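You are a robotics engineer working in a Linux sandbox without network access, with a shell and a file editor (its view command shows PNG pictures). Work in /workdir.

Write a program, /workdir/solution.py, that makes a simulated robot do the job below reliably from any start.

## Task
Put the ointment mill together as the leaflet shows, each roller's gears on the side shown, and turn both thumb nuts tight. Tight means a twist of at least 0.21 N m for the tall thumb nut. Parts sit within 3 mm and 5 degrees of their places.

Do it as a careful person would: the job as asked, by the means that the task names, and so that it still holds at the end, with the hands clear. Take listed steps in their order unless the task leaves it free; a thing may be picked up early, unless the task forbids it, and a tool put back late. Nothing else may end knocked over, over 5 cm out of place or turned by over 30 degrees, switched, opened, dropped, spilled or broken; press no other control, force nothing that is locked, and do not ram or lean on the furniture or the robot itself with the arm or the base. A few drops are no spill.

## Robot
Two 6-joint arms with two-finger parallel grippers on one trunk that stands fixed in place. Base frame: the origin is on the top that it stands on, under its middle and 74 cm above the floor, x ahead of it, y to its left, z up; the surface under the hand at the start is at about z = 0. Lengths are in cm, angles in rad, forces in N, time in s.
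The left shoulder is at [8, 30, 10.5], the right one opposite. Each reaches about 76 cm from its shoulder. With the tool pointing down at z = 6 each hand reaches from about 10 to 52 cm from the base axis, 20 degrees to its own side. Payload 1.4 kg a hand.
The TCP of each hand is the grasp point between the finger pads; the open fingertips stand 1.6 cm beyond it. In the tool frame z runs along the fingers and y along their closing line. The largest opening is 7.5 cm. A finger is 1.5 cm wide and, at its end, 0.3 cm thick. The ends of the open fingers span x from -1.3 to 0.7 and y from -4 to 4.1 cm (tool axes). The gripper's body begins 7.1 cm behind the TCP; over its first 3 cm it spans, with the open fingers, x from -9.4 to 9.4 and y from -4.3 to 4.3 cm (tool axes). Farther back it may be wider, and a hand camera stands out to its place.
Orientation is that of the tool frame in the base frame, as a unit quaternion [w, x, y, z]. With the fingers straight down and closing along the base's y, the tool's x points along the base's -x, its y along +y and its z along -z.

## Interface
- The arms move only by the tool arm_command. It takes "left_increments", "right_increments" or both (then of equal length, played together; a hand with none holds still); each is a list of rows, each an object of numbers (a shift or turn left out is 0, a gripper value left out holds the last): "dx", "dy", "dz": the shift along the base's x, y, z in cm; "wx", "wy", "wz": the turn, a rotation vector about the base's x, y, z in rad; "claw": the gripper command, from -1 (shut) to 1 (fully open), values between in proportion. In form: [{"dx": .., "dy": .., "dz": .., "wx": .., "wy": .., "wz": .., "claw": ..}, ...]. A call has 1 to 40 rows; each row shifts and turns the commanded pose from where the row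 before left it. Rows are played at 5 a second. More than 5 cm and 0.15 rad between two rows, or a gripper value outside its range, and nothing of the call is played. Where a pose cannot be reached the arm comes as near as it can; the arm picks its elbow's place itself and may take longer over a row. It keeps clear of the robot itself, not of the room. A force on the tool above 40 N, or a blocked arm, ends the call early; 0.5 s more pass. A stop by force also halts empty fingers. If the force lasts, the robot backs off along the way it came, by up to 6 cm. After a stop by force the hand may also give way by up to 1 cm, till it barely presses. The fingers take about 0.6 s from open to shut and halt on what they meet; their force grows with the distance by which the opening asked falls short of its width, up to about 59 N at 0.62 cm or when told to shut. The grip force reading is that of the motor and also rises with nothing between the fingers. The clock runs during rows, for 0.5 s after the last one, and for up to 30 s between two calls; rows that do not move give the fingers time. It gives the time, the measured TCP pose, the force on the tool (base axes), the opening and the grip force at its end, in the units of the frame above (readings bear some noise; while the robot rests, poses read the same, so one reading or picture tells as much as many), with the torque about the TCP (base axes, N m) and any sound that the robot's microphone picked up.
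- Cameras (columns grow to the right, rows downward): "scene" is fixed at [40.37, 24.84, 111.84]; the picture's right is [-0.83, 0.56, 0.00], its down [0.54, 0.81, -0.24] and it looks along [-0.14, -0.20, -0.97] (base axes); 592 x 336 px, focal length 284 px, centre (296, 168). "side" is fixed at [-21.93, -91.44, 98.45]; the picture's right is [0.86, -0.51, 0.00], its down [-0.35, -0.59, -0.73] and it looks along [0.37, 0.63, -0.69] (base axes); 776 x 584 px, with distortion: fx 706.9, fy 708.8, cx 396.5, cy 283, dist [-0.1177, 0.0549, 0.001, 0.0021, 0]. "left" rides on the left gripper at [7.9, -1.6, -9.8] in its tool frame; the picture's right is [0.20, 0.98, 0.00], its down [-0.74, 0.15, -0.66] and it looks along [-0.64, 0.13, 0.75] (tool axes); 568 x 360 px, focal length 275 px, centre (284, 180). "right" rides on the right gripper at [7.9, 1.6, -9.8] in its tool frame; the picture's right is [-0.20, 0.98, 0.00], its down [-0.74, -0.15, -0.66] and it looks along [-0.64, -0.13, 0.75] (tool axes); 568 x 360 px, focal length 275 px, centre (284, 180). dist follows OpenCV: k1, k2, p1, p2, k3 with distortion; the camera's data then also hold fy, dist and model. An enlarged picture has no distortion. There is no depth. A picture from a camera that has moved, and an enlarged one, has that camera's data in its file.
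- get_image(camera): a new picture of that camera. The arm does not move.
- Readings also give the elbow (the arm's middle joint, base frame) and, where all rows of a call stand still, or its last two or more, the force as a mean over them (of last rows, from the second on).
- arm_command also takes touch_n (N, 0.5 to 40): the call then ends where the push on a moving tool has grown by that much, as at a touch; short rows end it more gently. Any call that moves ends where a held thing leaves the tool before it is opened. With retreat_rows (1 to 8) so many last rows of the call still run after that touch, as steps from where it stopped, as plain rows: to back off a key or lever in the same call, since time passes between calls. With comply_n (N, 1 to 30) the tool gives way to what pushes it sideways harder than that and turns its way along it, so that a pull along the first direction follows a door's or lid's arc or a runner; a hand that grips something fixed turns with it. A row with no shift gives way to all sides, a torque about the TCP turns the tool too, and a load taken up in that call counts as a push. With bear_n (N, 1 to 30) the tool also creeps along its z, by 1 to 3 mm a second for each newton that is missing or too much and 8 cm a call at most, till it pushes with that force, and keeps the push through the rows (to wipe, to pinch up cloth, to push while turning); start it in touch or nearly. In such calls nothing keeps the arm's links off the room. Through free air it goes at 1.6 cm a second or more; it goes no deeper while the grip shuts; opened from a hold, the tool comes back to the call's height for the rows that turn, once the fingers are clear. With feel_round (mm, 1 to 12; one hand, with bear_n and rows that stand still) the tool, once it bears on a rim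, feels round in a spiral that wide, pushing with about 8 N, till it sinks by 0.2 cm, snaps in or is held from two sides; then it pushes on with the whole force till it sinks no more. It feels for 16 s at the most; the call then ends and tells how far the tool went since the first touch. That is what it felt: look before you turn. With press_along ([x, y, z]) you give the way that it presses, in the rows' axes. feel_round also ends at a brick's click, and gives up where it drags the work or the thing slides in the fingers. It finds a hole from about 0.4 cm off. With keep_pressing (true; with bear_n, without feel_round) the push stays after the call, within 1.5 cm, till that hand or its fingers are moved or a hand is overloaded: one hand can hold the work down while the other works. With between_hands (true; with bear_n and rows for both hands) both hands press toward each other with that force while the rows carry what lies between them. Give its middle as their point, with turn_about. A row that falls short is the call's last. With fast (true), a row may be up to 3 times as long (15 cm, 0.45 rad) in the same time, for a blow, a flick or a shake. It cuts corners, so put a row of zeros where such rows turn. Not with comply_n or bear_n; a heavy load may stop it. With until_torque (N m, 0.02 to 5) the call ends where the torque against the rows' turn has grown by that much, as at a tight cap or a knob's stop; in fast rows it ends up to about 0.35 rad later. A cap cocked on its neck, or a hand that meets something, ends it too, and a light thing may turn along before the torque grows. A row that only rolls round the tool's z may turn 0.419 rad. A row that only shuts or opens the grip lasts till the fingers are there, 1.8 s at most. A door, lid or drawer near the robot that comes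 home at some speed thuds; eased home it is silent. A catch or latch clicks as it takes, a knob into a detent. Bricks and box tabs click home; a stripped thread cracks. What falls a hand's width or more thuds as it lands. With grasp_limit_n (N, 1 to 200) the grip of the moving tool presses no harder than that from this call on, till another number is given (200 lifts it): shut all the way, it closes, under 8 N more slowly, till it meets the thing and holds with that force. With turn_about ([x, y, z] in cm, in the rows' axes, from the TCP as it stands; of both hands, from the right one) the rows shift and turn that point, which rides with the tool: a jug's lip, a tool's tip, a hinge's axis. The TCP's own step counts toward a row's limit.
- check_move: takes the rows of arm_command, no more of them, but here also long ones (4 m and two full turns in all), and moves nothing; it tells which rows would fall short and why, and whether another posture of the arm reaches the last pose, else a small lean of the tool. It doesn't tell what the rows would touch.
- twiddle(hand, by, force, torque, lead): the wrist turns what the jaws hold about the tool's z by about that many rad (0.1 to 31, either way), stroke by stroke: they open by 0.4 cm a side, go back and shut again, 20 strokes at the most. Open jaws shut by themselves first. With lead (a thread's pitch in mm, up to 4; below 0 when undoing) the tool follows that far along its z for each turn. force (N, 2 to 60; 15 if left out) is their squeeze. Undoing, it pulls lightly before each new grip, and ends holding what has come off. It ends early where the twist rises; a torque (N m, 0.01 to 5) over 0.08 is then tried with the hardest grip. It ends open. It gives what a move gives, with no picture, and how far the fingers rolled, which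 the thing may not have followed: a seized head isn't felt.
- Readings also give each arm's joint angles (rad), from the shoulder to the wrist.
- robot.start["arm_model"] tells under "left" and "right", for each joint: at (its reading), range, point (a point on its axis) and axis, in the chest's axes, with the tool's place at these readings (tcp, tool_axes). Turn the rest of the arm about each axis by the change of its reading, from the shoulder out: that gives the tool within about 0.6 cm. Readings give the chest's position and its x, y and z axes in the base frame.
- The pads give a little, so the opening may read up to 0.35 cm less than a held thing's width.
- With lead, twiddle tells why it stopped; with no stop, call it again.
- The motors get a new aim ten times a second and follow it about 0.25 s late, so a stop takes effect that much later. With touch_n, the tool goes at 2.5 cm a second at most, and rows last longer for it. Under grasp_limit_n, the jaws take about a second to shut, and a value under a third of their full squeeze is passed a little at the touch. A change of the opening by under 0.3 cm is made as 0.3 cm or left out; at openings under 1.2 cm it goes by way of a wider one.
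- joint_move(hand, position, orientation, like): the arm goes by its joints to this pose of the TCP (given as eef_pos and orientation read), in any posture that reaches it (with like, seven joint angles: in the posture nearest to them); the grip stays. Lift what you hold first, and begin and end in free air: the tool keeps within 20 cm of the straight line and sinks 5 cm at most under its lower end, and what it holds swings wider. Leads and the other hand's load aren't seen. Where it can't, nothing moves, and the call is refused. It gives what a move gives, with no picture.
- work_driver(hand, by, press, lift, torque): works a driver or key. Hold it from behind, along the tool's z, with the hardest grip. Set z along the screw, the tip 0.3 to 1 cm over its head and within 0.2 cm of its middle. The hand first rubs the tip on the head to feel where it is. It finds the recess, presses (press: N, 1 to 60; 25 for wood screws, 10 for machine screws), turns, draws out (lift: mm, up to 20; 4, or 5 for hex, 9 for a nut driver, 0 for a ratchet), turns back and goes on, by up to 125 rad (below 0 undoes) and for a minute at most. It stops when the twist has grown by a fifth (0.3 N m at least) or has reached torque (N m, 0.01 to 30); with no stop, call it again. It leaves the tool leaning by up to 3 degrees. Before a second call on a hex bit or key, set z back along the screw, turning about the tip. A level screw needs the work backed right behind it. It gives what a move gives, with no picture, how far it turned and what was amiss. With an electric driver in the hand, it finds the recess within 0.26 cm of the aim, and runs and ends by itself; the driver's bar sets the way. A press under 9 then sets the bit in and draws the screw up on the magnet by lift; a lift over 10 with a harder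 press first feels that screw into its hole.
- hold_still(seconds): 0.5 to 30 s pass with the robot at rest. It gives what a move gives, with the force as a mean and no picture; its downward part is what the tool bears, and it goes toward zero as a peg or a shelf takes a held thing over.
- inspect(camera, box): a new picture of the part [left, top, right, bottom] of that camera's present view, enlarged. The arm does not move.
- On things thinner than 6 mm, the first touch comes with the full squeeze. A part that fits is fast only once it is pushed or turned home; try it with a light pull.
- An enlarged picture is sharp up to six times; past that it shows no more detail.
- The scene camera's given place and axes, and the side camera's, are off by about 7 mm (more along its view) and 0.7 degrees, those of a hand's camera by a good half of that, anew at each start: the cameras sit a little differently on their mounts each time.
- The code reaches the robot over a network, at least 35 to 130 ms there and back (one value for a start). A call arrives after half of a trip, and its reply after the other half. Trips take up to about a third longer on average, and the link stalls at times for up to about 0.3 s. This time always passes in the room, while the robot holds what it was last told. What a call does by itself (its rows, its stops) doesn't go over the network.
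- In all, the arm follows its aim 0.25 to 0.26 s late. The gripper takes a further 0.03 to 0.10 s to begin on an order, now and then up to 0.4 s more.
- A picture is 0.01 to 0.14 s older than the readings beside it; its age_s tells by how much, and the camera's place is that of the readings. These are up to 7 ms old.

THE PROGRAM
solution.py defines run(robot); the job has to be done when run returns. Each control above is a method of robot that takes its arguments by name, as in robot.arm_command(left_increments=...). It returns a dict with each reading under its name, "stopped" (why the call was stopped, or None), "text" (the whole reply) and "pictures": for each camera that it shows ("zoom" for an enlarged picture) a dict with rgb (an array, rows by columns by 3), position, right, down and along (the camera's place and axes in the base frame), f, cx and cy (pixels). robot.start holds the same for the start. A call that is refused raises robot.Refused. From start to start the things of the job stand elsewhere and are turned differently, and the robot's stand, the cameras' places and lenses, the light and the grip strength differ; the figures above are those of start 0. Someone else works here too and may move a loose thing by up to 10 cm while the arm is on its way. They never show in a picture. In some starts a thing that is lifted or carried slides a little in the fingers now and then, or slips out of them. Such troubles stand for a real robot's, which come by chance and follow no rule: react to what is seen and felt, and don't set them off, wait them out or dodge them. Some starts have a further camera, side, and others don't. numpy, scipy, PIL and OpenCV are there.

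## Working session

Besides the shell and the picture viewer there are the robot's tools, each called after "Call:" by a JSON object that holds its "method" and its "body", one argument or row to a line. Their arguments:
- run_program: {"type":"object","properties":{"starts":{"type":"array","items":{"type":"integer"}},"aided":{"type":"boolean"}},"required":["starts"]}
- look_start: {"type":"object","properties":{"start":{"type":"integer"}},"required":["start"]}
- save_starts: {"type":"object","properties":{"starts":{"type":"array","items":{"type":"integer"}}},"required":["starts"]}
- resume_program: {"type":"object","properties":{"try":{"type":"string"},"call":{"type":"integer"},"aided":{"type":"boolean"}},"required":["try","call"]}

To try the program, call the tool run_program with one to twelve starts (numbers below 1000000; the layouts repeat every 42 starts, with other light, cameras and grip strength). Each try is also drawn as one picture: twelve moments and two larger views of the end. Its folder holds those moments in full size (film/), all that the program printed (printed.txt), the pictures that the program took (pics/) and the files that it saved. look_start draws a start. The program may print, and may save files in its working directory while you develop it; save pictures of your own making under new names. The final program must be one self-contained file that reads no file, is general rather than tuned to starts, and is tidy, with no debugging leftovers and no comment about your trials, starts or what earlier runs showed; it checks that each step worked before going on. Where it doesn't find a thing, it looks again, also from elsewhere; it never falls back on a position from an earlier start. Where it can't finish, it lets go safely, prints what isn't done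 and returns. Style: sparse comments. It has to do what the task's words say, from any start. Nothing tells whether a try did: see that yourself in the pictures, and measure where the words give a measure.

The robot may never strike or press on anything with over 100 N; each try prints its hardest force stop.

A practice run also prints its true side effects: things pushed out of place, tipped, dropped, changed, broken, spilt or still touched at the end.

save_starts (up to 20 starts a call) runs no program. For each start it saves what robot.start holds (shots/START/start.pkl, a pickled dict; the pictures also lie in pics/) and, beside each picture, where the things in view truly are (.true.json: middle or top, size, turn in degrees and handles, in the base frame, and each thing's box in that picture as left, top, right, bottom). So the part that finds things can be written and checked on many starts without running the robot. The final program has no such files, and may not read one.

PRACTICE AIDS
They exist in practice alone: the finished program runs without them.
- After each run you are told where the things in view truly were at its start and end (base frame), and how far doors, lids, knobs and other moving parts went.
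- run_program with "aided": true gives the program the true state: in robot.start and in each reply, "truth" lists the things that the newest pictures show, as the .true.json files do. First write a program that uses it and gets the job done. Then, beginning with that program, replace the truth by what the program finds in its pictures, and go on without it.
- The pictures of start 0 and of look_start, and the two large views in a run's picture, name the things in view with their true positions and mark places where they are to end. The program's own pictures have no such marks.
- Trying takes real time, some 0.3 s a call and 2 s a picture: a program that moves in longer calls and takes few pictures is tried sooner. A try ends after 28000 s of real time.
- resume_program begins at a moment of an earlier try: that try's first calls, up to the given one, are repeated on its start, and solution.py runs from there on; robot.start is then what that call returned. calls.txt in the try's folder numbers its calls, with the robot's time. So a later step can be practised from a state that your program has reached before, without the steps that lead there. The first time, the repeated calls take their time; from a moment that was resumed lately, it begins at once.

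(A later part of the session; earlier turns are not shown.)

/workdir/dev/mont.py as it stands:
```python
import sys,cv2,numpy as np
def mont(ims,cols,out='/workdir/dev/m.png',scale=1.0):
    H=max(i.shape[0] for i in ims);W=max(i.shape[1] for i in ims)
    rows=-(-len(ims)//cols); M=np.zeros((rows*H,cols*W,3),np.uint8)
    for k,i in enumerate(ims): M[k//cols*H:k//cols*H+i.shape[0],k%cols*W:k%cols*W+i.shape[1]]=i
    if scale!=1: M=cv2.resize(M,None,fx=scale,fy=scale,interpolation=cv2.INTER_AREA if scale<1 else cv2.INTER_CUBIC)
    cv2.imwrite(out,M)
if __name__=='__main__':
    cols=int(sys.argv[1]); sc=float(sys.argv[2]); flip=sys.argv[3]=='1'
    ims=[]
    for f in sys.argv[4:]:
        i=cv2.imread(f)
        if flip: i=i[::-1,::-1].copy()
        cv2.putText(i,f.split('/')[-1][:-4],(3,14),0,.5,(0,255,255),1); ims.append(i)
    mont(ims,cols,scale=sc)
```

Call:
{"method": "run_program", "body": {
  "starts": [365,366,367,368,369,370,371,372,373,374,375,376]
}}

```text
start 365: the program ran to its end; ended at 2011 s after 1045 calls; force stops 0; side effects: none; picture: runs/043_start365/film.png
truly, at the start (base frame, cm): drip pan middle [22.6, -31.5, 0.9], turned 87.0 degrees; outlet chute middle [44.9, -33.7, 3.3], turned 8.0 degrees; feed hopper middle [16.1, -53.4, 1.9], turned -53.0 degrees; bearing bar middle [37.8, -50.0, 1.8], turned 5.0 degrees; bearing bar middle [45.9, -44.9, 1.8], turned -48.0 degrees; red geared roller middle [26.2, 8.1, 3.9], turned -34.0 degrees; yellow geared roller middle [29.6, 14.9, 3.9], turned -34.0 degrees; green geared roller middle [21.3, 2.4, 3.9], turned -34.0 degrees; tall thumb nut middle [43.0, 17.7, 1.5], turned 132.0 degrees; tall thumb nut middle [39.3, 31.9, 1.5], turned 103.0 degrees; ointment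 mill frame middle [30.4, -15.0, 7.2], turned -90.0 degrees; roller draining rack middle [26.8, 10.7, 2.3], turned -34.0 degrees; leaflet middle [66.6, -14.7, 13.3], turned -91.0 degrees; cream base tub middle [69.9, 45.0, 7.0], turned -78.0 degrees
truly, at the end (base frame, cm): drip pan middle [32.7, -15.2, 3.9], turned -90.0 degrees; outlet chute middle [23.6, -14.9, 6.3], turned -90.0 degrees; feed hopper middle [35.1, -15.1, 12.6], turned 90.0 degrees; bearing bar middle [33.0, -21.3, 10.9], turned -90.0 degrees; bearing bar middle [33.0, -8.7, 10.9], turned -90.0 degrees; red geared roller middle [37.2, -16.0, 8.5], turned -90.0 degrees; yellow geared roller middle [32.9, -15.1, 8.5], turned -90.0 degrees; green geared roller middle [28.7, -14.9, 8.5], turned -90.0 degrees; tall thumb nut middle [35.0, -21.3, 14.6], turned 35.0 degrees; tall thumb nut middle [35.0, -8.8, 14.6], turned 8.0 degrees
The mill is put together and both thumb nuts are tight.

start 366: the program ran to its end; ended at 1614 s after 895 calls; force stops 0; side effects: none; picture: runs/043_start366/film.png
truly, at the start (base frame, cm): drip pan middle [16.2, -3.0, 0.9], turned -90.0 degrees; outlet chute middle [46.6, 7.6, 3.3], turned 81.0 degrees; feed hopper middle [17.8, -20.6, 1.9], turned -84.0 degrees; bearing bar middle [35.9, -24.9, 1.8], turned -5.0 degrees; bearing bar middle [55.9, -12.3, 1.8], turned -117.0 degrees; red geared roller middle [33.2, 39.2, 3.9], turned -10.0 degrees; yellow geared roller middle [33.7, 46.7, 3.9], turned -10.0 degrees; green geared roller middle [31.0, 32.0, 3.9], turned -10.0 degrees; tall thumb nut middle [49.5, 44.9, 1.5], turned 154.0 degrees; tall thumb nut middle [33.8, 59.5, 1.5], turned 129.0 degrees; roller draining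 rack middle [32.8, 41.8, 2.3], turned -10.0 degrees; ointment mill frame middle [30.4, 15.0, 7.2], turned -90.0 degrees; leaflet middle [63.6, 16.7, 13.3], turned -94.0 degrees; batch label box middle [69.9, -43.0, 2.5], turned -102.0 degrees
truly, at the end (base frame, cm): drip pan middle [32.7, 14.9, 3.9], turned -90.0 degrees; outlet chute middle [23.5, 15.1, 6.3], turned -90.0 degrees; feed hopper middle [34.9, 15.0, 12.6], turned -90.0 degrees; bearing bar middle [32.9, 8.7, 10.9], turned -90.0 degrees; bearing bar middle [32.8, 21.3, 10.9], turned -90.0 degrees; red geared roller middle [37.2, 14.1, 8.5], turned -90.0 degrees; yellow geared roller middle [33.0, 15.0, 8.5], turned -90.0 degrees; green geared roller middle [28.7, 14.9, 8.5], turned -90.0 degrees; tall thumb nut middle [35.0, 21.3, 14.6], turned 101.0 degrees; tall thumb nut middle [35.0, 8.8, 14.6], turned 21.0 degrees
The mill is put together and both thumb nuts are tight.

start 367: the program ran to its end; ended at 1638 s after 936 calls; force stops 0; side effects: none; picture: runs/043_start367/film.png
truly, at the start (base frame, cm): drip pan middle [16.8, -1.3, 0.9], turned 96.0 degrees; outlet chute middle [62.2, -11.1, 3.3], turned 26.0 degrees; feed hopper middle [35.6, -21.6, 1.9], turned 168.0 degrees; bearing bar middle [23.0, -12.3, 1.8], turned 64.0 degrees; bearing bar middle [34.2, -38.4, 1.8], turned 85.0 degrees; red geared roller middle [29.9, 43.3, 3.9], turned -8.0 degrees; yellow geared roller middle [30.0, 50.9, 3.9], turned -8.0 degrees; green geared roller middle [28.0, 36.0, 3.9], turned -8.0 degrees; tall thumb nut middle [42.6, 55.0, 1.5], turned -174.0 degrees; tall thumb nut middle [32.6, 65.6, 1.5], turned -103.0 degrees; roller draining rack middle [29.3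, 45.8, 2.3], turned -8.0 degrees; batch label box middle [69.9, -43.0, 2.5], turned -102.0 degrees; ointment mill frame middle [30.4, 15.0, 7.2], turned -90.0 degrees; leaflet middle [56.9, 26.6, 13.3], turned -88.0 degrees
truly, at the end (base frame, cm): drip pan middle [32.7, 15.2, 3.9], turned 90.0 degrees; outlet chute middle [23.6, 15.0, 6.3], turned -90.0 degrees; feed hopper middle [35.1, 15.1, 12.6], turned -90.0 degrees; bearing bar middle [32.9, 8.8, 10.9], turned -90.0 degrees; bearing bar middle [33.0, 21.3, 10.9], turned -91.0 degrees; red geared roller middle [37.2, 14.2, 8.5], turned -90.0 degrees; yellow geared roller middle [33.0, 15.0, 8.5], turned -90.0 degrees; green geared roller middle [28.7, 14.9, 8.5], turned -90.0 degrees; tall thumb nut middle [35.0, 21.3, 14.6], turned 99.0 degrees; tall thumb nut middle [35.0, 8.8, 14.6], turned 142.0 degrees
The mill is put together and both thumb nuts are tight.

start 368: the program ran to its end; ended at 1514 s after 874 calls; force stops 0; side effects: none; picture: runs/043_start368/film.png
truly, at the start (base frame, cm): drip pan middle [24.8, -19.5, 0.9], turned -97.0 degrees; outlet chute middle [48.4, -1.4, 3.3], turned 72.0 degrees; feed hopper middle [19.6, -35.9, 1.9], turned 73.0 degrees; bearing bar middle [39.3, -21.2, 1.8], turned -33.0 degrees; bearing bar middle [44.3, -43.8, 1.8], turned -73.0 degrees; red geared roller middle [43.4, 27.7, 3.9], turned 5.0 degrees; yellow geared roller middle [41.8, 35.1, 3.9], turned 5.0 degrees; green geared roller middle [43.2, 20.2, 3.9], turned 5.0 degrees; tall thumb nut middle [20.7, 40.2, 1.5], turned 79.0 degrees; tall thumb nut middle [27.8, 21.7, 1.5], turned 0.0 degrees; roller draining rack middle [42.3, 30.1, 2.3], turned 5.0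 degrees; ointment mill frame middle [30.4, 5.0, 7.2], turned -90.0 degrees; leaflet middle [65.2, 5.3, 13.3], turned -89.0 degrees; batch label box middle [69.9, -53.0, 2.5], turned -102.0 degrees
truly, at the end (base frame, cm): drip pan middle [32.8, 5.2, 3.9], turned -90.0 degrees; outlet chute middle [23.6, 5.0, 6.3], turned -90.0 degrees; feed hopper middle [35.0, 4.9, 12.6], turned -90.0 degrees; bearing bar middle [32.9, -1.2, 10.9], turned -90.0 degrees; bearing bar middle [32.8, 11.3, 10.9], turned -90.0 degrees; red geared roller middle [37.0, 4.2, 8.5], turned -90.0 degrees; yellow geared roller middle [32.9, 5.1, 8.5], turned -90.0 degrees; green geared roller middle [28.7, 5.1, 8.5], turned -90.0 degrees; tall thumb nut middle [35.0, -1.2, 14.6], turned -119.0 degrees; tall thumb nut middle [35.0, 11.3, 14.6], turned 27.0 degrees
The mill is put together and both thumb nuts are tight.

start 369: the program ran to its end; ended at 1642 s after 936 calls; force stops 0; side effects: none; picture: runs/043_start369/film.png
truly, at the start (base frame, cm): drip pan middle [26.2, -6.4, 0.9], turned -91.0 degrees; outlet chute middle [41.9, -13.4, 3.3], turned -145.0 degrees; feed hopper middle [29.1, -26.5, 1.9], turned -95.0 degrees; bearing bar middle [11.4, -11.4, 1.8], turned -65.0 degrees; bearing bar middle [59.6, -17.7, 1.8], turned 110.0 degrees; red geared roller middle [30.6, 38.8, 3.9], turned 2.0 degrees; yellow geared roller middle [29.4, 46.2, 3.9], turned 2.0 degrees; green geared roller middle [30.0, 31.2, 3.9], turned 2.0 degrees; tall thumb nut middle [56.7, 59.4, 1.5], turned 47.0 degrees; tall thumb nut middle [38.9, 58.5, 1.5], turned -154.0 degrees; roller draining rack middle [29.6, 41.2, 2.3], turned 2.0 degrees; batch label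 box middle [64.9, -43.0, 2.5], turned -102.0 degrees; ointment mill frame middle [25.4, 15.0, 7.2], turned -90.0 degrees
truly, at the end (base frame, cm): drip pan middle [27.7, 15.2, 3.9], turned -90.0 degrees; outlet chute middle [18.6, 14.9, 6.3], turned -90.0 degrees; feed hopper middle [30.0, 15.0, 12.6], turned -90.0 degrees; bearing bar middle [27.9, 8.7, 10.9], turned -90.0 degrees; bearing bar middle [28.0, 21.3, 10.9], turned -90.0 degrees; red geared roller middle [32.0, 14.1, 8.5], turned -90.0 degrees; yellow geared roller middle [28.0, 15.0, 8.5], turned -90.0 degrees; green geared roller middle [23.7, 14.9, 8.5], turned -90.0 degrees; tall thumb nut middle [30.0, 21.3, 14.6], turned -76.0 degrees; tall thumb nut middle [30.0, 8.8, 14.6], turned 107.0 degrees
The mill is put together and both thumb nuts are tight.

start 370: the program ran to its end; ended at 1572 s after 881 calls; force stops 0; side effects: none; picture: runs/043_start370/film.png
truly, at the start (base frame, cm): drip pan middle [14.7, -2.5, 0.9], turned 170.0 degrees; outlet chute middle [40.4, -8.0, 3.3], turned 4.0 degrees; feed hopper middle [27.6, -24.3, 1.9], turned 126.0 degrees; bearing bar middle [37.3, -21.2, 1.8], turned 175.0 degrees; bearing bar middle [47.9, -25.7, 1.8], turned -91.0 degrees; red geared roller middle [37.0, 37.4, 3.9], turned 17.0 degrees; yellow geared roller middle [33.9, 44.3, 3.9], turned 17.0 degrees; green geared roller middle [38.4, 29.9, 3.9], turned 17.0 degrees; tall thumb nut middle [13.8, 52.9, 1.5], turned 108.0 degrees; tall thumb nut middle [22.7, 57.3, 1.5], turned -32.0 degrees; roller draining rack middle [35.4, 39.4, 2.3], turned 17.0 degrees; ointment mill frame middle [30.4, 15.0, 7.2], turned -90.0 degrees; leaflet middle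 [64.0, 14.3, 13.3], turned -92.0 degrees; batch label box middle [69.9, -43.0, 2.5], turned -102.0 degrees
truly, at the end (base frame, cm): drip pan middle [32.7, 15.2, 3.9], turned 90.0 degrees; outlet chute middle [23.5, 15.1, 6.3], turned -90.0 degrees; feed hopper middle [35.1, 15.1, 12.6], turned -90.0 degrees; bearing bar middle [33.0, 21.2, 10.9], turned -90.0 degrees; bearing bar middle [32.9, 8.8, 10.9], turned -90.0 degrees; red geared roller middle [37.1, 14.1, 8.5], turned -90.0 degrees; yellow geared roller middle [32.9, 15.1, 8.5], turned -90.0 degrees; green geared roller middle [28.7, 14.9, 8.5], turned -90.0 degrees; tall thumb nut middle [35.0, 8.8, 14.6], turned -104.0 degrees; tall thumb nut middle [35.0, 21.3, 14.6], turned -136.0 degrees
The mill is put together and both thumb nuts are tight.

start 371: the program ran to its end; ended at 1791 s after 979 calls; force stops 0; side effects: none; picture: runs/043_start371/film.png
truly, at the start (base frame, cm): drip pan middle [28.8, -3.5, 0.9], turned 151.0 degrees; outlet chute middle [44.6, -13.0, 3.3], turned 110.0 degrees; feed hopper middle [24.7, -23.0, 1.9], turned -173.0 degrees; bearing bar middle [42.4, -34.2, 1.8], turned 154.0 degrees; bearing bar middle [27.4, -33.4, 1.8], turned -39.0 degrees; red geared roller middle [42.8, 43.7, 3.9], turned 16.0 degrees; yellow geared roller middle [39.9, 50.7, 3.9], turned 16.0 degrees; green geared roller middle [43.9, 36.2, 3.9], turned 16.0 degrees; tall thumb nut middle [45.9, 17.6, 1.5], turned -121.0 degrees; tall thumb nut middle [23.8, 42.6, 1.5], turned 69.0 degrees; roller draining rack middle [41.3, 45.8, 2.3], turned 16.0 degrees; batch label box middle [69.9, -43.0, 2.5], turned -102.0 degrees; ointment mill frame middle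 [30.4, 15.0, 7.2], turned -90.0 degrees
truly, at the end (base frame, cm): drip pan middle [32.7, 15.1, 3.9], turned 90.0 degrees; outlet chute middle [23.6, 15.0, 6.3], turned -90.0 degrees; feed hopper middle [35.1, 15.0, 12.6], turned 90.0 degrees; bearing bar middle [32.9, 8.7, 10.9], turned -90.0 degrees; bearing bar middle [32.9, 21.2, 10.9], turned -89.0 degrees; red geared roller middle [37.1, 14.0, 8.5], turned -90.0 degrees; yellow geared roller middle [32.9, 14.9, 8.5], turned -90.0 degrees; green geared roller middle [28.6, 14.9, 8.5], turned -90.0 degrees; tall thumb nut middle [35.0, 21.2, 14.6], turned -61.0 degrees; tall thumb nut middle [35.0, 8.7, 14.6], turned -113.0 degrees
The mill is put together and both thumb nuts are tight.

start 372: the program ran to its end; ended at 1725 s after 963 calls; force stops 0; side effects: none; picture: runs/043_start372/film.png
truly, at the start (base frame, cm): drip pan middle [55.9, -18.8, 0.9], turned 169.0 degrees; outlet chute middle [41.3, -5.4, 3.3], turned -100.0 degrees; feed hopper middle [36.7, -39.4, 1.9], turned 110.0 degrees; bearing bar middle [26.1, -17.1, 1.8], turned -120.0 degrees; bearing bar middle [50.5, -36.9, 1.8], turned -39.0 degrees; red geared roller middle [26.4, 35.4, 3.9], turned 29.0 degrees; yellow geared roller middle [21.9, 41.5, 3.9], turned 29.0 degrees; green geared roller middle [29.2, 28.4, 3.9], turned 29.0 degrees; tall thumb nut middle [42.8, 23.5, 1.5], turned 1.0 degrees; tall thumb nut middle [33.5, 62.9, 1.5], turned -157.0 degrees; roller draining rack middle [24.4, 37.1, 2.3], turned 29.0 degrees; ointment mill frame middle [25.4, 10.0, 7.2], turned -90.0 degrees; leaflet middle [60.4, 11.2, 13.3], turned -88.0 degrees; batch label box middle [64.9, -48.0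, 2.5], turned -102.0 degrees
truly, at the end (base frame, cm): drip pan middle [27.7, 10.1, 3.9], turned 90.0 degrees; outlet chute middle [18.5, 9.9, 6.3], turned -90.0 degrees; feed hopper middle [29.9, 10.0, 12.6], turned -90.0 degrees; bearing bar middle [27.9, 3.7, 10.9], turned -90.0 degrees; bearing bar middle [27.9, 16.2, 10.9], turned -90.0 degrees; red geared roller middle [32.0, 9.2, 8.5], turned -90.0 degrees; yellow geared roller middle [27.9, 10.0, 8.5], turned -90.0 degrees; green geared roller middle [23.7, 9.9, 8.5], turned -90.0 degrees; tall thumb nut middle [30.0, 16.2, 14.6], turned -47.0 degrees; tall thumb nut middle [30.0, 3.7, 14.6], turned 73.0 degrees
The mill is put together and both thumb nuts are tight.

start 373: the program ran to its end; ended at 1987 s after 1087 calls; force stops 0; side effects: none; picture: runs/043_start373/film.png
truly, at the start (base frame, cm): drip pan middle [22.3, -8.8, 0.9], turned 97.0 degrees; outlet chute middle [42.7, -11.5, 3.3], turned -94.0 degrees; feed hopper middle [24.6, -23.5, 1.9], turned 48.0 degrees; bearing bar middle [27.6, 0.1, 1.8], turned 83.0 degrees; bearing bar middle [61.3, -24.3, 1.8], turned -155.0 degrees; red geared roller middle [38.9, 45.1, 3.9], turned -24.0 degrees; yellow geared roller middle [41.0, 52.4, 3.9], turned -24.0 degrees; green geared roller middle [35.0, 38.6, 3.9], turned -24.0 degrees; tall thumb nut middle [22.9, 41.0, 1.5], turned 147.0 degrees; tall thumb nut middle [43.1, 28.9, 1.5], turned -145.0 degrees; roller draining rack middle [39.0, 47.7, 2.3], turned -24.0 degrees; batch label box middle [69.9, -43.0, 2.5], turned -102.0 degrees; ointment mill frame middle [30.4, 15.0, 7.2], turned -90.0 degrees; leaflet middle [61.6, 5.7, 13.3], turned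 -93.0 degrees
truly, at the end (base frame, cm): drip pan middle [32.7, 15.2, 3.9], turned 90.0 degrees; outlet chute middle [23.6, 15.1, 6.3], turned -90.0 degrees; feed hopper middle [34.9, 14.9, 12.6], turned 90.0 degrees; bearing bar middle [33.0, 21.2, 10.9], turned -90.0 degrees; bearing bar middle [32.9, 8.7, 10.9], turned -90.0 degrees; red geared roller middle [37.2, 14.1, 8.5], turned -90.0 degrees; yellow geared roller middle [33.0, 15.0, 8.5], turned -90.0 degrees; green geared roller middle [28.8, 14.9, 8.5], turned -90.0 degrees; tall thumb nut middle [35.0, 21.2, 14.6], turned 143.0 degrees; tall thumb nut middle [35.0, 8.7, 14.6], turned 177.0 degrees
The mill is put together and both thumb nuts are tight.

start 374: the program ran to its end; ended at 1154 s after 586 calls; force stops 0; side effects: none; picture: runs/043_start374/film.png
truly, at the start (base frame, cm): drip pan middle [25.7, -6.0, 0.9], turned -43.0 degrees; outlet chute middle [48.7, 19.8, 3.3], turned 86.0 degrees; feed hopper middle [46.0, -24.9, 1.9], turned 143.0 degrees; bearing bar middle [20.4, -22.1, 1.8], turned -1.0 degrees; bearing bar middle [58.4, -20.9, 1.8], turned -153.0 degrees; red geared roller middle [37.8, 41.6, 3.9], turned 1.0 degrees; yellow geared roller middle [36.8, 49.1, 3.9], turned 1.0 degrees; green geared roller middle [37.0, 34.1, 3.9], turned 1.0 degrees; tall thumb nut middle [51.5, 31.4, 1.5], turned 77.0 degrees; tall thumb nut middle [10.1, 48.6, 1.5], turned -143.0 degrees; roller draining rack middle [36.9, 44.0, 2.3], turned 1.0 degrees; batch label box middle [69.9, -43.0, 2.5], turned -102.0 degrees; ointment mill frame middle [30.4, 15.0, 7.2], turned -90.0 degrees
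truly, at the end (base frame, cm): drip pan middle [32.8, 15.0, 3.9], turned -90.0 degrees; outlet chute middle [48.7, 19.8, 3.3], turned 86.0 degrees; feed hopper middle [46.2, -24.4, 2.2], turned 139.0 degrees; bearing bar middle [32.9, 8.7, 10.9], turned -90.0 degrees; bearing bar middle [33.0, 21.3, 10.9], turned -90.0 degrees; red geared roller middle [37.1, 14.1, 8.5], turned -90.0 degrees; yellow geared roller middle [33.0, 15.1, 8.5], turned -90.0 degrees; green geared roller middle [28.7, 14.9, 8.5], turned -90.0 degrees; tall thumb nut middle [51.5, 31.4, 1.5], turned 77.0 degrees; tall thumb nut middle [10.1, 48.6, 1.5], turned -143.0 degrees
Gave up: no hopper is to be seen. Not done: hopper, thumb nut, thumb nut, chute.

start 375: the program ran to its end; ended at 1674 s after 946 calls; force stops 0; side effects: none; picture: runs/043_start375/film.png
truly, at the start (base frame, cm): drip pan middle [23.7, -10.9, 0.9], turned -47.0 degrees; outlet chute middle [59.0, -15.2, 3.3], turned 142.0 degrees; feed hopper middle [24.1, -34.0, 1.9], turned 79.0 degrees; bearing bar middle [39.9, -13.3, 1.8], turned -163.0 degrees; bearing bar middle [46.6, -33.5, 1.8], turned -46.0 degrees; red geared roller middle [34.0, 36.5, 3.9], turned 0.0 degrees; yellow geared roller middle [33.1, 44.0, 3.9], turned 0.0 degrees; green geared roller middle [33.1, 29.0, 3.9], turned 0.0 degrees; tall thumb nut middle [46.4, 30.3, 1.5], turned -106.0 degrees; tall thumb nut middle [20.8, 53.2, 1.5], turned 41.0 degrees; roller draining rack middle [33.1, 38.9, 2.3], turned 0.0 degrees; ointment mill frame middle [30.4, 15.0, 7.2], turned -90.0 degrees; leaflet middle [64.9, 15.5, 13.3], turned -92.0 degrees; batch label box middle [69.9, -43.0, 2.5], turned -102.0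 degrees
truly, at the end (base frame, cm): drip pan middle [32.6, 15.2, 3.9], turned -90.0 degrees; outlet chute middle [23.6, 14.9, 6.3], turned -90.0 degrees; feed hopper middle [34.9, 14.9, 12.6], turned 90.0 degrees; bearing bar middle [32.9, 8.7, 10.9], turned -90.0 degrees; bearing bar middle [32.9, 21.3, 10.9], turned -91.0 degrees; red geared roller middle [37.0, 14.2, 8.5], turned -90.0 degrees; yellow geared roller middle [33.0, 14.9, 8.5], turned -90.0 degrees; green geared roller middle [28.7, 15.1, 8.5], turned -90.0 degrees; tall thumb nut middle [35.0, 21.2, 14.6], turned -154.0 degrees; tall thumb nut middle [35.0, 8.7, 14.6], turned -90.0 degrees
The mill is put together and both thumb nuts are tight.

start 376: the program ran to its end; ended at 1717 s after 944 calls; force stops 0; side effects: none; picture: runs/043_start376/film.png
truly, at the start (base frame, cm): drip pan middle [18.2, -20.1, 0.9], turned -8.0 degrees; outlet chute middle [41.9, -9.2, 3.3], turned -119.0 degrees; feed hopper middle [38.7, -36.0, 1.9], turned 52.0 degrees; bearing bar middle [59.2, -20.8, 1.8], turned -34.0 degrees; bearing bar middle [27.8, -1.7, 1.8], turned 115.0 degrees; red geared roller middle [41.8, 41.2, 3.9], turned -4.0 degrees; yellow geared roller middle [41.4, 48.7, 3.9], turned -4.0 degrees; green geared roller middle [40.4, 33.8, 3.9], turned -4.0 degrees; tall thumb nut middle [44.8, 65.9, 1.5], turned -41.0 degrees; tall thumb nut middle [27.0, 33.9, 1.5], turned -12.0 degrees; roller draining rack middle [41.0, 43.7, 2.3], turned -4.0 degrees; ointment mill frame middle [30.4, 15.0, 7.2], turned -90.0 degrees; leaflet middle [62.8, 10.0, 13.3], turned -87.0 degrees; batch label box middle [69.9, -43.0, 2.5], turned -102.0 degrees
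truly, at the end (base frame, cm): drip pan middle [32.8, 14.9, 3.9], turned 90.0 degrees; outlet chute middle [23.5, 14.9, 6.3], turned -90.0 degrees; feed hopper middle [35.0, 15.1, 12.6], turned 90.0 degrees; bearing bar middle [33.0, 21.2, 10.9], turned -90.0 degrees; bearing bar middle [32.9, 8.7, 10.9], turned -89.0 degrees; red geared roller middle [37.2, 14.1, 8.5], turned -90.0 degrees; yellow geared roller middle [32.9, 14.9, 8.5], turned -90.0 degrees; green geared roller middle [28.6, 15.0, 8.5], turned -90.0 degrees; tall thumb nut middle [35.0, 21.2, 14.6], turned -157.0 degrees; tall thumb nut middle [35.0, 8.7, 14.6], turned -24.0 degrees
The mill is put together and both thumb nuts are tight.
```

View /workdir/runs/043_start374/film.png

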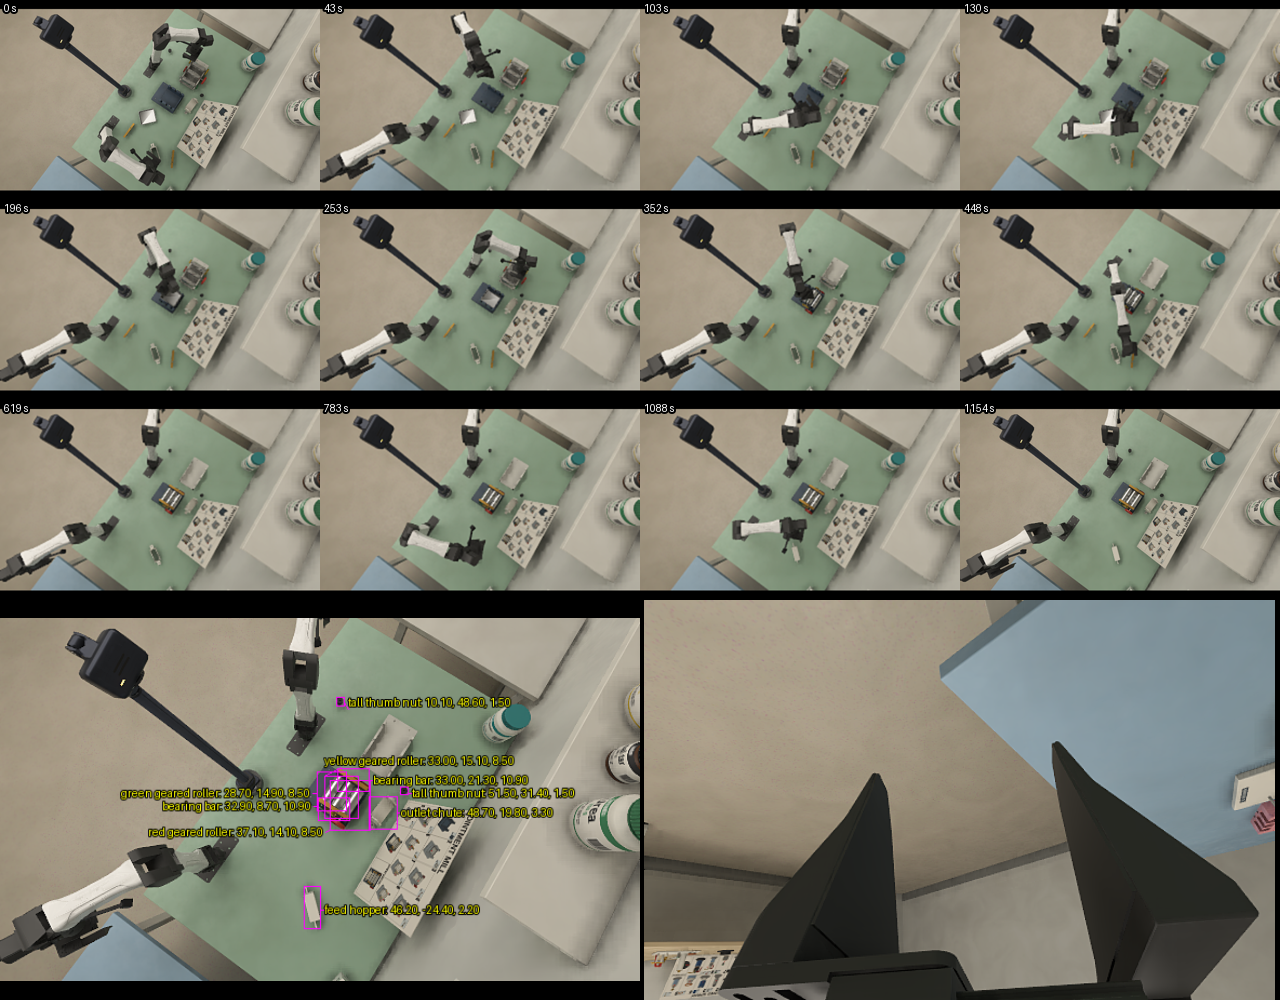

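```bash
cd /workdir; cp -r src dev/src_043; grep -n inspect runs/043_start374/calls.txt | head -60 | awk '{print $1,$2,$3,$4,$5}' | tr '\n' ';'; ls runs/043_start374/pics | tail -110 | tr '\n' ' '; cat src/c_parts.py
```

```text
7:7 16.2 s inspect ;8:8 16.4 s inspect ;9:9 16.5 s inspect ;10:10 16.7 s inspect ;11:11 16.9 s inspect ;12:12 17.1 s inspect ;13:13 17.2 s inspect ;14:14 17.4 s inspect ;15:15 17.5 s inspect ;362:362 619.3 s inspect ;363:363 619.5 s inspect ;364:364 619.6 s inspect ;365:365 619.8 s inspect ;366:366 620.0 s inspect ;367:367 620.1 s inspect ;368:368 620.3 s inspect ;369:369 620.4 s inspect ;370:370 620.6 s inspect ;394:394 670.9 s inspect ;395:395 671.1 s inspect ;396:396 671.2 s inspect ;397:397 671.5 s inspect ;398:398 671.6 s inspect ;399:399 671.8 s inspect ;400:400 672.0 s inspect ;401:401 672.1 s inspect ;402:402 672.3 s inspect ;413:413 720.8 s inspect ;414:414 721.0 s inspect ;415:415 721.1 s inspect ;416:416 721.3 s inspect ;417:417 721.5 s inspect ;418:418 721.6 s inspect ;419:419 721.8 s inspect ;420:420 721.9 s inspect ;421:421 722.1 s inspect ;438:438 794.2 s inspect ;439:439 794.3 s inspect ;440:440 794.5 s inspect ;441:441 794.6 s inspect ;442:442 794.8 s inspect ;443:443 794.9 s inspect ;444:444 795.1 s inspect ;445:445 795.3 s inspect ;446:446 795.4 s inspect ;463:463 854.6 s inspect ;464:464 854.8 s inspect ;465:465 855.0 s inspect ;466:466 855.1 s inspect ;467:467 855.3 s inspect ;468:468 855.5 s inspect ;469:469 855.6 s inspect ;470:470 855.8 s inspect ;471:471 856.0 s inspect ;488:488 914.1 s inspect ;489:489 914.3 s inspect ;490:490 914.5 s inspect ;491:491 914.6 s inspect ;492:492 914.8 s inspect ;493:493 915.0 s inspect ;512_zoom.json 512_zoom.png 513_zoom.json 513_zoom.png 514_zoom.json 514_zoom.png 515_zoom.json 515_zoom.png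 516_zoom.json 516_zoom.png 520_right.json 520_right.png 524_right.json 524_right.png 528_right.json 528_right.png 534_zoom.json 534_zoom.png 535_zoom.json 535_zoom.png 536_zoom.json 536_zoom.png 537_zoom.json 537_zoom.png 538_zoom.json 538_zoom.png 539_zoom.json 539_zoom.png 540_zoom.json 540_zoom.png 541_zoom.json 541_zoom.png 542_zoom.json 542_zoom.png 547_right.json 547_right.png 551_right.json 551_right.png 557_zoom.json 557_zoom.png 558_zoom.json 558_zoom.png 559_zoom.json 559_zoom.png 560_zoom.json 560_zoom.png 561_zoom.json 561_zoom.png 562_zoom.json 562_zoom.png 563_zoom.json 563_zoom.png 564_zoom.json 564_zoom.png 565_zoom.json 565_zoom.png 569_right.json 569_right.png 573_right.json 573_right.png 577_right.json 577_right.png 583_zoom.json 583_zoom.png 584_zoom.json 584_zoom.png 585_zoom.json 585_zoom.png 586_zoom.json 586_zoom.png 587_zoom.json 587_zoom.png 588_zoom.json 588_zoom.png 589_zoom.json 589_zoom.png 590_zoom.json 590_zoom.png 591_zoom.json 591_zoom.png 595_right.json 595_right.png 600_right.json 600_right.png 604_right.json 604_right.png 611_zoom.json 611_zoom.png 612_zoom.json 612_zoom.png 613_zoom.json 613_zoom.png 614_zoom.json 614_zoom.png 615_zoom.json 615_zoom.png 616_zoom.json 616_zoom.png 617_zoom.json 617_zoom.png 618_zoom.json 618_zoom.png 619_zoom.json 619_zoom.png 623_right.json 623_right.png 627_right.json 627_right.png 631_right.json 631_right.png # ---------------------------------------------------------------- the parts (cm; x, y as in the assembled mill)

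SLOTS = (6.7, 2.5, -1.7)
STUD_X, STUD_Y, STUD_TOP = 4.6, 6.25, 14.3
FLOOR, WALL_TOP, AXLE = 3.0, 11.5, 8.5
POCKET = (2.22, 0, FLOOR)
TIP = 1.5
UPRIGHT = np.eye(4)[None]


def slotted(lo, hi, slots):
    """The spans that the slots leave standing."""
    ends = sorted([lo, hi] + [slot + 0.55 * s for slot in slots for s in BOTH])
    return zip(ends[::2], ends[1::2])


def pin(centre, foot, top, taper, tip):
    rings = ((0.28, foot), (0.28, top - taper), (tip, top))
    return Solid([(*p, z) for radius, z in rings for p in circle(centre, radius, 12)], smooth=True)


def frame_model():
    solids = [box((-10.1, 10.1), (-8.48, 8.48), (0.5, FLOOR), bevel=0.3),
              box((-4.5, -4.1), (-5.55, 5.55), (FLOOR, 3.38)), box((8.6, 9.1), (-5.55, 5.55), (FLOOR, 5.13))]
    for s in BOTH:
        y, low, top = (5.55 * s, 6.95 * s), AXLE - 0.5, WALL_TOP
        solids += [pin((-7.35, 6.41 * s), FLOOR, 4.52, 0.3, 0.1), pin((STUD_X, STUD_Y * s), top, STUD_TOP + 0.03, 0.13, 0.19),
                   box((-4.1, 9.1), y, (FLOOR, low))]
        solids += [prism([(low, a), (low, b), (top - 0.3, b), (top, b - 0.3), (top, a + 0.3), (top - 0.3, a)],
                         1, *y, bevel=0.06) for a, b in slotted(-4.1, 9.1, SLOTS)]
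    return Model(solids)


def rack_model():
    solids = [box((-7, 7), (-12.42, 12.42), (0, 0.3), bevel=0.1)]
    for s in BOTH:
        x = (5.86 * s, 6.66 * s)
        solids += [box(x, (-12.42, 7.28), (0.3, 3.4))]
        solids += [box(x, y, (3.4, 4.48)) for y in slotted(-12.42, 7.28, [T[1, 3] for T in CRADLES])]
    return Model(solids)


def barrel(centre):
    return drum(centre, 2.08, 0, -5.22, 5.22, bevel=0.25)


def roller_model(*discs):
    end = max(8.28, *(x for _, x, _ in discs))
    return Model([barrel((0, 0)), drum((0, 0), 0.48, 0, -8.28, end)]
                 + [drum((0, 0), radius, 0, a, b, bevel=0.1) for radius, a, b in discs])


def pan_model():
    def ring(inset):
        return [(x * 5.35 + (0.65 - inset) * np.cos(a), y * 4.57 + (0.65 - inset) * np.sin(a))
                for k, (x, y) in enumerate(((1, 1), (-1, 1), (-1, -1), (1, -1))) for a in (k + np.arange(3) / 2) * PI / 2]
    outer, inner = ring(0), ring(0.2)
    walls = [prism([outer[i - 1], outer[i], inner[i], inner[i - 1]], 2, 0.05, 1.78, bevel=0.13, smooth=True) for i in range(12)]
    return Model(walls + [prism(ring(0.15), 2, 0.12, 0.3, smooth=True)])


def bar_model():
    legs = [box((x - 0.49, x + 0.49), (-0.69, 0.69), (0, 2.41), bevel=0.06) for x in (-4.2, 0, 4.2)]
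    return Model([box((-6.2, 6.2), (-0.71, 0.71), (2.41, 3.6), bevel=0.06)] + legs, rim((2.1, 0), 0.377, 3.6))


def hopper_model():
    solids, holes = [], []
    for s in BOTH:
        solids += [box((1.85 * s, 2.19 * s), (-4.79, 4.79), (0, 3.7)), box((-1.85, 1.85), (4.45 * s, 4.79 * s), (0, 3.7)),
                   box((-1.2, 1.2), (4.79 * s, 7.4 * s), (2.0, 2.4))]
        holes += rim((0, STUD_Y * s), 0.397, 2.4)
    return Model(solids, holes)


def nut_model():
    return Model([drum((0, 0), 0.734, 2, 0, 1.58), drum((0, 0), 1.38, 2, 1.58, 2.89, bevel=0.08)], rim((0, 0), 0.33, 2.89))


def chute_model():
    solids, holes = [prism([(1.63, -2.64), (5.26, 2.92), (5.1, 3.02), (1.47, -2.54)], 1, -4.6, 4.6)], []
    for s in BOTH:
        solids += [prism([(0, -2.8), (0, 2.2), (6.3, 2.2), (6.56, 1.94), (6.56, -0.11), (3.57, -2.8)], 1, 4.6 * s, 5.2 * s,
                         bevel=0.08), box((-1.4, 0.6), (5.2 * s, 7.4 * s), (0, 0.75), bevel=0.06)]
        holes += rim((-0.4, 6.4 * s), 0.375, 0.75)
    return Model(solids, holes)


def fingers(opening, pieces=4):
    sections = ((1.46, -0.53, 0, 0.27), (-1.19, -2.86, 0.02, 0.75), (-3.7, -5.1, 0.3, 1.78), (-5.6, -9.4, 0.3, 2.5),
                (-7.1, -9.4, 0, 1.5))
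    return [Solid([(x, s * (opening / 2 + y), z) for z, back, *faces in sections[i:i + 2] for x in (back, 0.58) for y in faces])
            for s in BOTH for i in range(pieces)]


@functools.lru_cache(None)
def hand_model(side, opening):
    """The whole hand, and the part of it that its own camera sees."""
    seen = fingers(opening) + [box((-9.6, 0.7), (-4.3, 4.3), (-9.6, -7.1))]
    rod = [(x, y + a, z + b) for x, y, z in ((-1.5, 0, -12.3), (8, -1.7 * side, -11)) for a, b in circle((0, 0), 0.5, 4)]
    return Model(seen + [prism(circle((-4.4, 0), 3, 8), 2, -17, -9.6), Solid(rod),
                         box((7.4, 9.7), (-0.5 * side, -2.9 * side), (-11.7, -9.3))]), Model(seen)


def grips_at(points, across, pitches, bite, ways=(0, PI)):
    """Tool poses that come from `across`'s z and close along its y, with the finger ends `bite` past each point."""
    return [shift(*point) @ across @ rz(way) @ ry(PI + pitch) @ shift(z=bite - TIP)
            for point in points for way in ways for pitch in np.radians(pitches)]


def lowest(model, T):
    return (T[..., 2, :3] @ model.corners.T).min(-1) + T[..., 2, 3]


def grounded(model, poses):
    return shift(z=-np.minimum(lowest(model, poses), 0)) @ poses


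class Kind:
    """A sort of thing: its shape and colour, its symmetries (turns), how it may come to lie (rests),
    how it may be set down (lays) and how it may be held."""

    def __init__(self, name, model, colour, turns=UPRIGHT, rests=UPRIGHT, lays=None, grips=(), width=0.0, slack=2.0, weight=0.3,
                 painted=None):
        self.name, self.model, self.colour, self.slack, self.weight = name, model, colour, slack, weight
        self.turns, self.grips, self.painted = turns, np.array(grips), Model(painted) if painted else model
        self.rests, self.lays = grounded(model, rests), grounded(model, rests if lays is None else lays)
        self.widths = np.broadcast_to(width, 3)

    def width(self, grip):
        """How wide it is between the fingers."""
        return self.widths[abs(grip[:3, 1]).argmax()]


def roller(colour, slope, *discs):
    model = roller_model(*discs)
    return Kind(colour + " roller", model, colour, rx(ALL_ROUND), ry([-slope]), width=4.15, slack=1.7, weight=4.6,
                painted=model.solids[2:], grips=grips_at([(0, 0, 0)], rz(0), range(-50, 11, 5), 0.6))


HALVES, ALL_ROUND, PITCHES = np.array([0, PI]), np.arange(48) * PI / 24, range(-50, 21, 10)
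CRADLES = [shift(0, y, 3.9) for y in (-9.95, -2.45, 5.05)]
FRAME = Kind("frame", frame_model(), "blue")
LEAFLET = Kind("leaflet", Model([prism([(0, -9.65), (0, 9.65), (26.5, 4.6)], 1, -21, 21)]), "pale")
RACK = Kind("rack", rack_model(), "pale")
FULL_RACK = Kind("rack", Model(RACK.model.solids + [barrel(T[1:3, 3]) for T in CRADLES]), "pale")
RACK_BAY = Model([box((-7, 7), (-12.42, 7.28), (0, 4.48))])
RED = roller("red", 0.032, (2.62, -8.16, -7.24), (3.17, 8.87, 10.09))
YELLOW = roller("yellow", 0.043, (1.63, -8.16, -7.24), (2.62, 7.24, 8.16))
GREEN = roller("green", 0.0, (1.63, 7.24, 8.16))
ROLLERS = (RED, YELLOW, GREEN)
PAN = Kind("drip pan", pan_model(), "pale", rz(HALVES), width=0.33, slack=1.4, weight=0.8,
           painted=[box((-5.95, 5.95), (-5.15, 5.15), (1.6, 1.75))],
           grips=grips_at([(-5.92, y, 1.2) for y in (-2.6, -1.3, 0, 1.3, 2.6)], rz(PI / 2), PITCHES, 0.5)
           + grips_at([(0, 5.14, 1.2)], rz(0), PITCHES, 0.5))
BAR = Kind("bearing bar", bar_model(), "yellow", rests=rx(np.arange(4) * PI / 2), width=(0, 1.4, 3.6), weight=2.2,
           grips=grips_at([(x, 0, 3.1) for x in (0, -4.2, 4.2)], rz(0), PITCHES, 0.35)
           + [grip for side, z in ((1, 1.8), (2, 1.1), (3, 1.8))
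              for grip in grips_at([(x, 0, z) for x in (-4.2, 4.2)], rx(side * PI / 2), PITCHES, 0.2)])
HOPPER = Kind("hopper", hopper_model(), "pale", rz(HALVES), width=4.4, grips=grips_at([(0, 0, 2.4)], rz(PI / 2), PITCHES, 1.0))
NUT_LEAN = 1.21
NUT = Kind("thumb nut", nut_model(), "black", rz(ALL_ROUND), width=2.75, slack=2.4,
           rests=ry([0, NUT_LEAN, PI / 2, PI]), lays=ry([0, NUT_LEAN, -NUT_LEAN, 1.9, -1.9]),
           grips=grips_at([(0, 0, 2.35)], rz(0), range(-110, 111, 10), 0.5, [0])
           + grips_at([(0, 0, 2)], rz(0), range(120, 241, 10), 0.4, [0]))
CHUTE = Kind("chute", chute_model(), "pale", width=0.6, slack=1.8,
             grips=grips_at([(0.2, 4.9 * s, 5.3) for s in BOTH], rz(0), PITCHES, 0.6))
LOOSE = (*ROLLERS, PAN, CHUTE, HOPPER, BAR, BAR, NUT, NUT)
```

```bash
cd /workdir; sed -n '345,440p' runs/043_start374/calls.txt | grep -v inspect | cut -c1-60 | tr '\n' ';'; ls runs/043_start374/pics | grep png | grep -v zoom | awk -F_ '$1>370 && $1<500' | tr '\n' ' '
```

```text
345 590.6 s arm_command;346 591.7 s hold_still;347 591.9 s get_image;348 594.6 s arm_command;349 595.7 s hold_still;350 595.9 s get_image;351 598.5 s arm_command;352 599.6 s hold_still;353 599.8 s get_image;354 602.0 s arm_command;355 603.4 s arm_command;356 606.0 s arm_command;357 606.9 s joint_move;358 608.1 s arm_command;359 610.1 s arm_command;360 618.3 s arm_command;361 619.2 s joint_move;371 625.6 s arm_command;372 634.4 s arm_command;373 635.4 s joint_move;374 636.8 s arm_command;375 637.9 s hold_still;376 638.0 s get_image;377 640.9 s arm_command;378 642.0 s hold_still;379 642.1 s get_image;380 645.2 s arm_command;381 646.4 s hold_still;382 646.5 s get_image;383 648.6 s arm_command;384 650.0 s arm_command;385 652.5 s arm_command;386 653.6 s hold_still;387 653.7 s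 get_image;388 657.3 s arm_command;389 658.2 s joint_move;390 659.4 s arm_command;391 661.5 s arm_command;392 669.9 s arm_command;393 670.8 s joint_move;403 685.0 s arm_command;404 686.0 s arm_command;405 686.8 s joint_move;406 687.9 s hold_still;407 688.0 s get_image;408 708.0 s arm_command;409 710.1 s arm_command;410 718.8 s arm_command;411 719.8 s arm_command;412 720.6 s joint_move;422 733.3 s arm_command;423 734.1 s joint_move;424 735.2 s hold_still;425 735.4 s get_image;426 744.3 s arm_command;427 745.2 s joint_move;428 746.3 s hold_still;429 746.5 s get_image;430 756.7 s arm_command;431 757.6 s joint_move;432 758.7 s hold_still;433 758.8 s get_image;434 783.3 s arm_command;435 785.3 s arm_command;436 793.2 s arm_command;437 794.0 s joint_move;372_right.png 375_right.png 379_right.png 386_right.png 389_right.png 392_right.png 416_right.png 419_right.png 422_right.png 428_right.png 449_right.png 468_right.png 472_right.png 476_right.png 494_right.png 498_right.png 
```

```bash
cd /workdir; ls runs/043_start374/pics | grep png | grep -v zoom | awk -F_ '$1>340 && $1<375' | tr '\n' ' '; d=runs/043_start374/pics; python dev/mont.py 4 0.56 0 $(ls $d/*right.png | awk -F'[/_]' '$5>=345 && $5<=450' | tail -16)
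```

```text
344_right.png 347_right.png 350_right.png 354_right.png 359_right.png 362_right.png 366_right.png 369_right.png 372_right.png 
```

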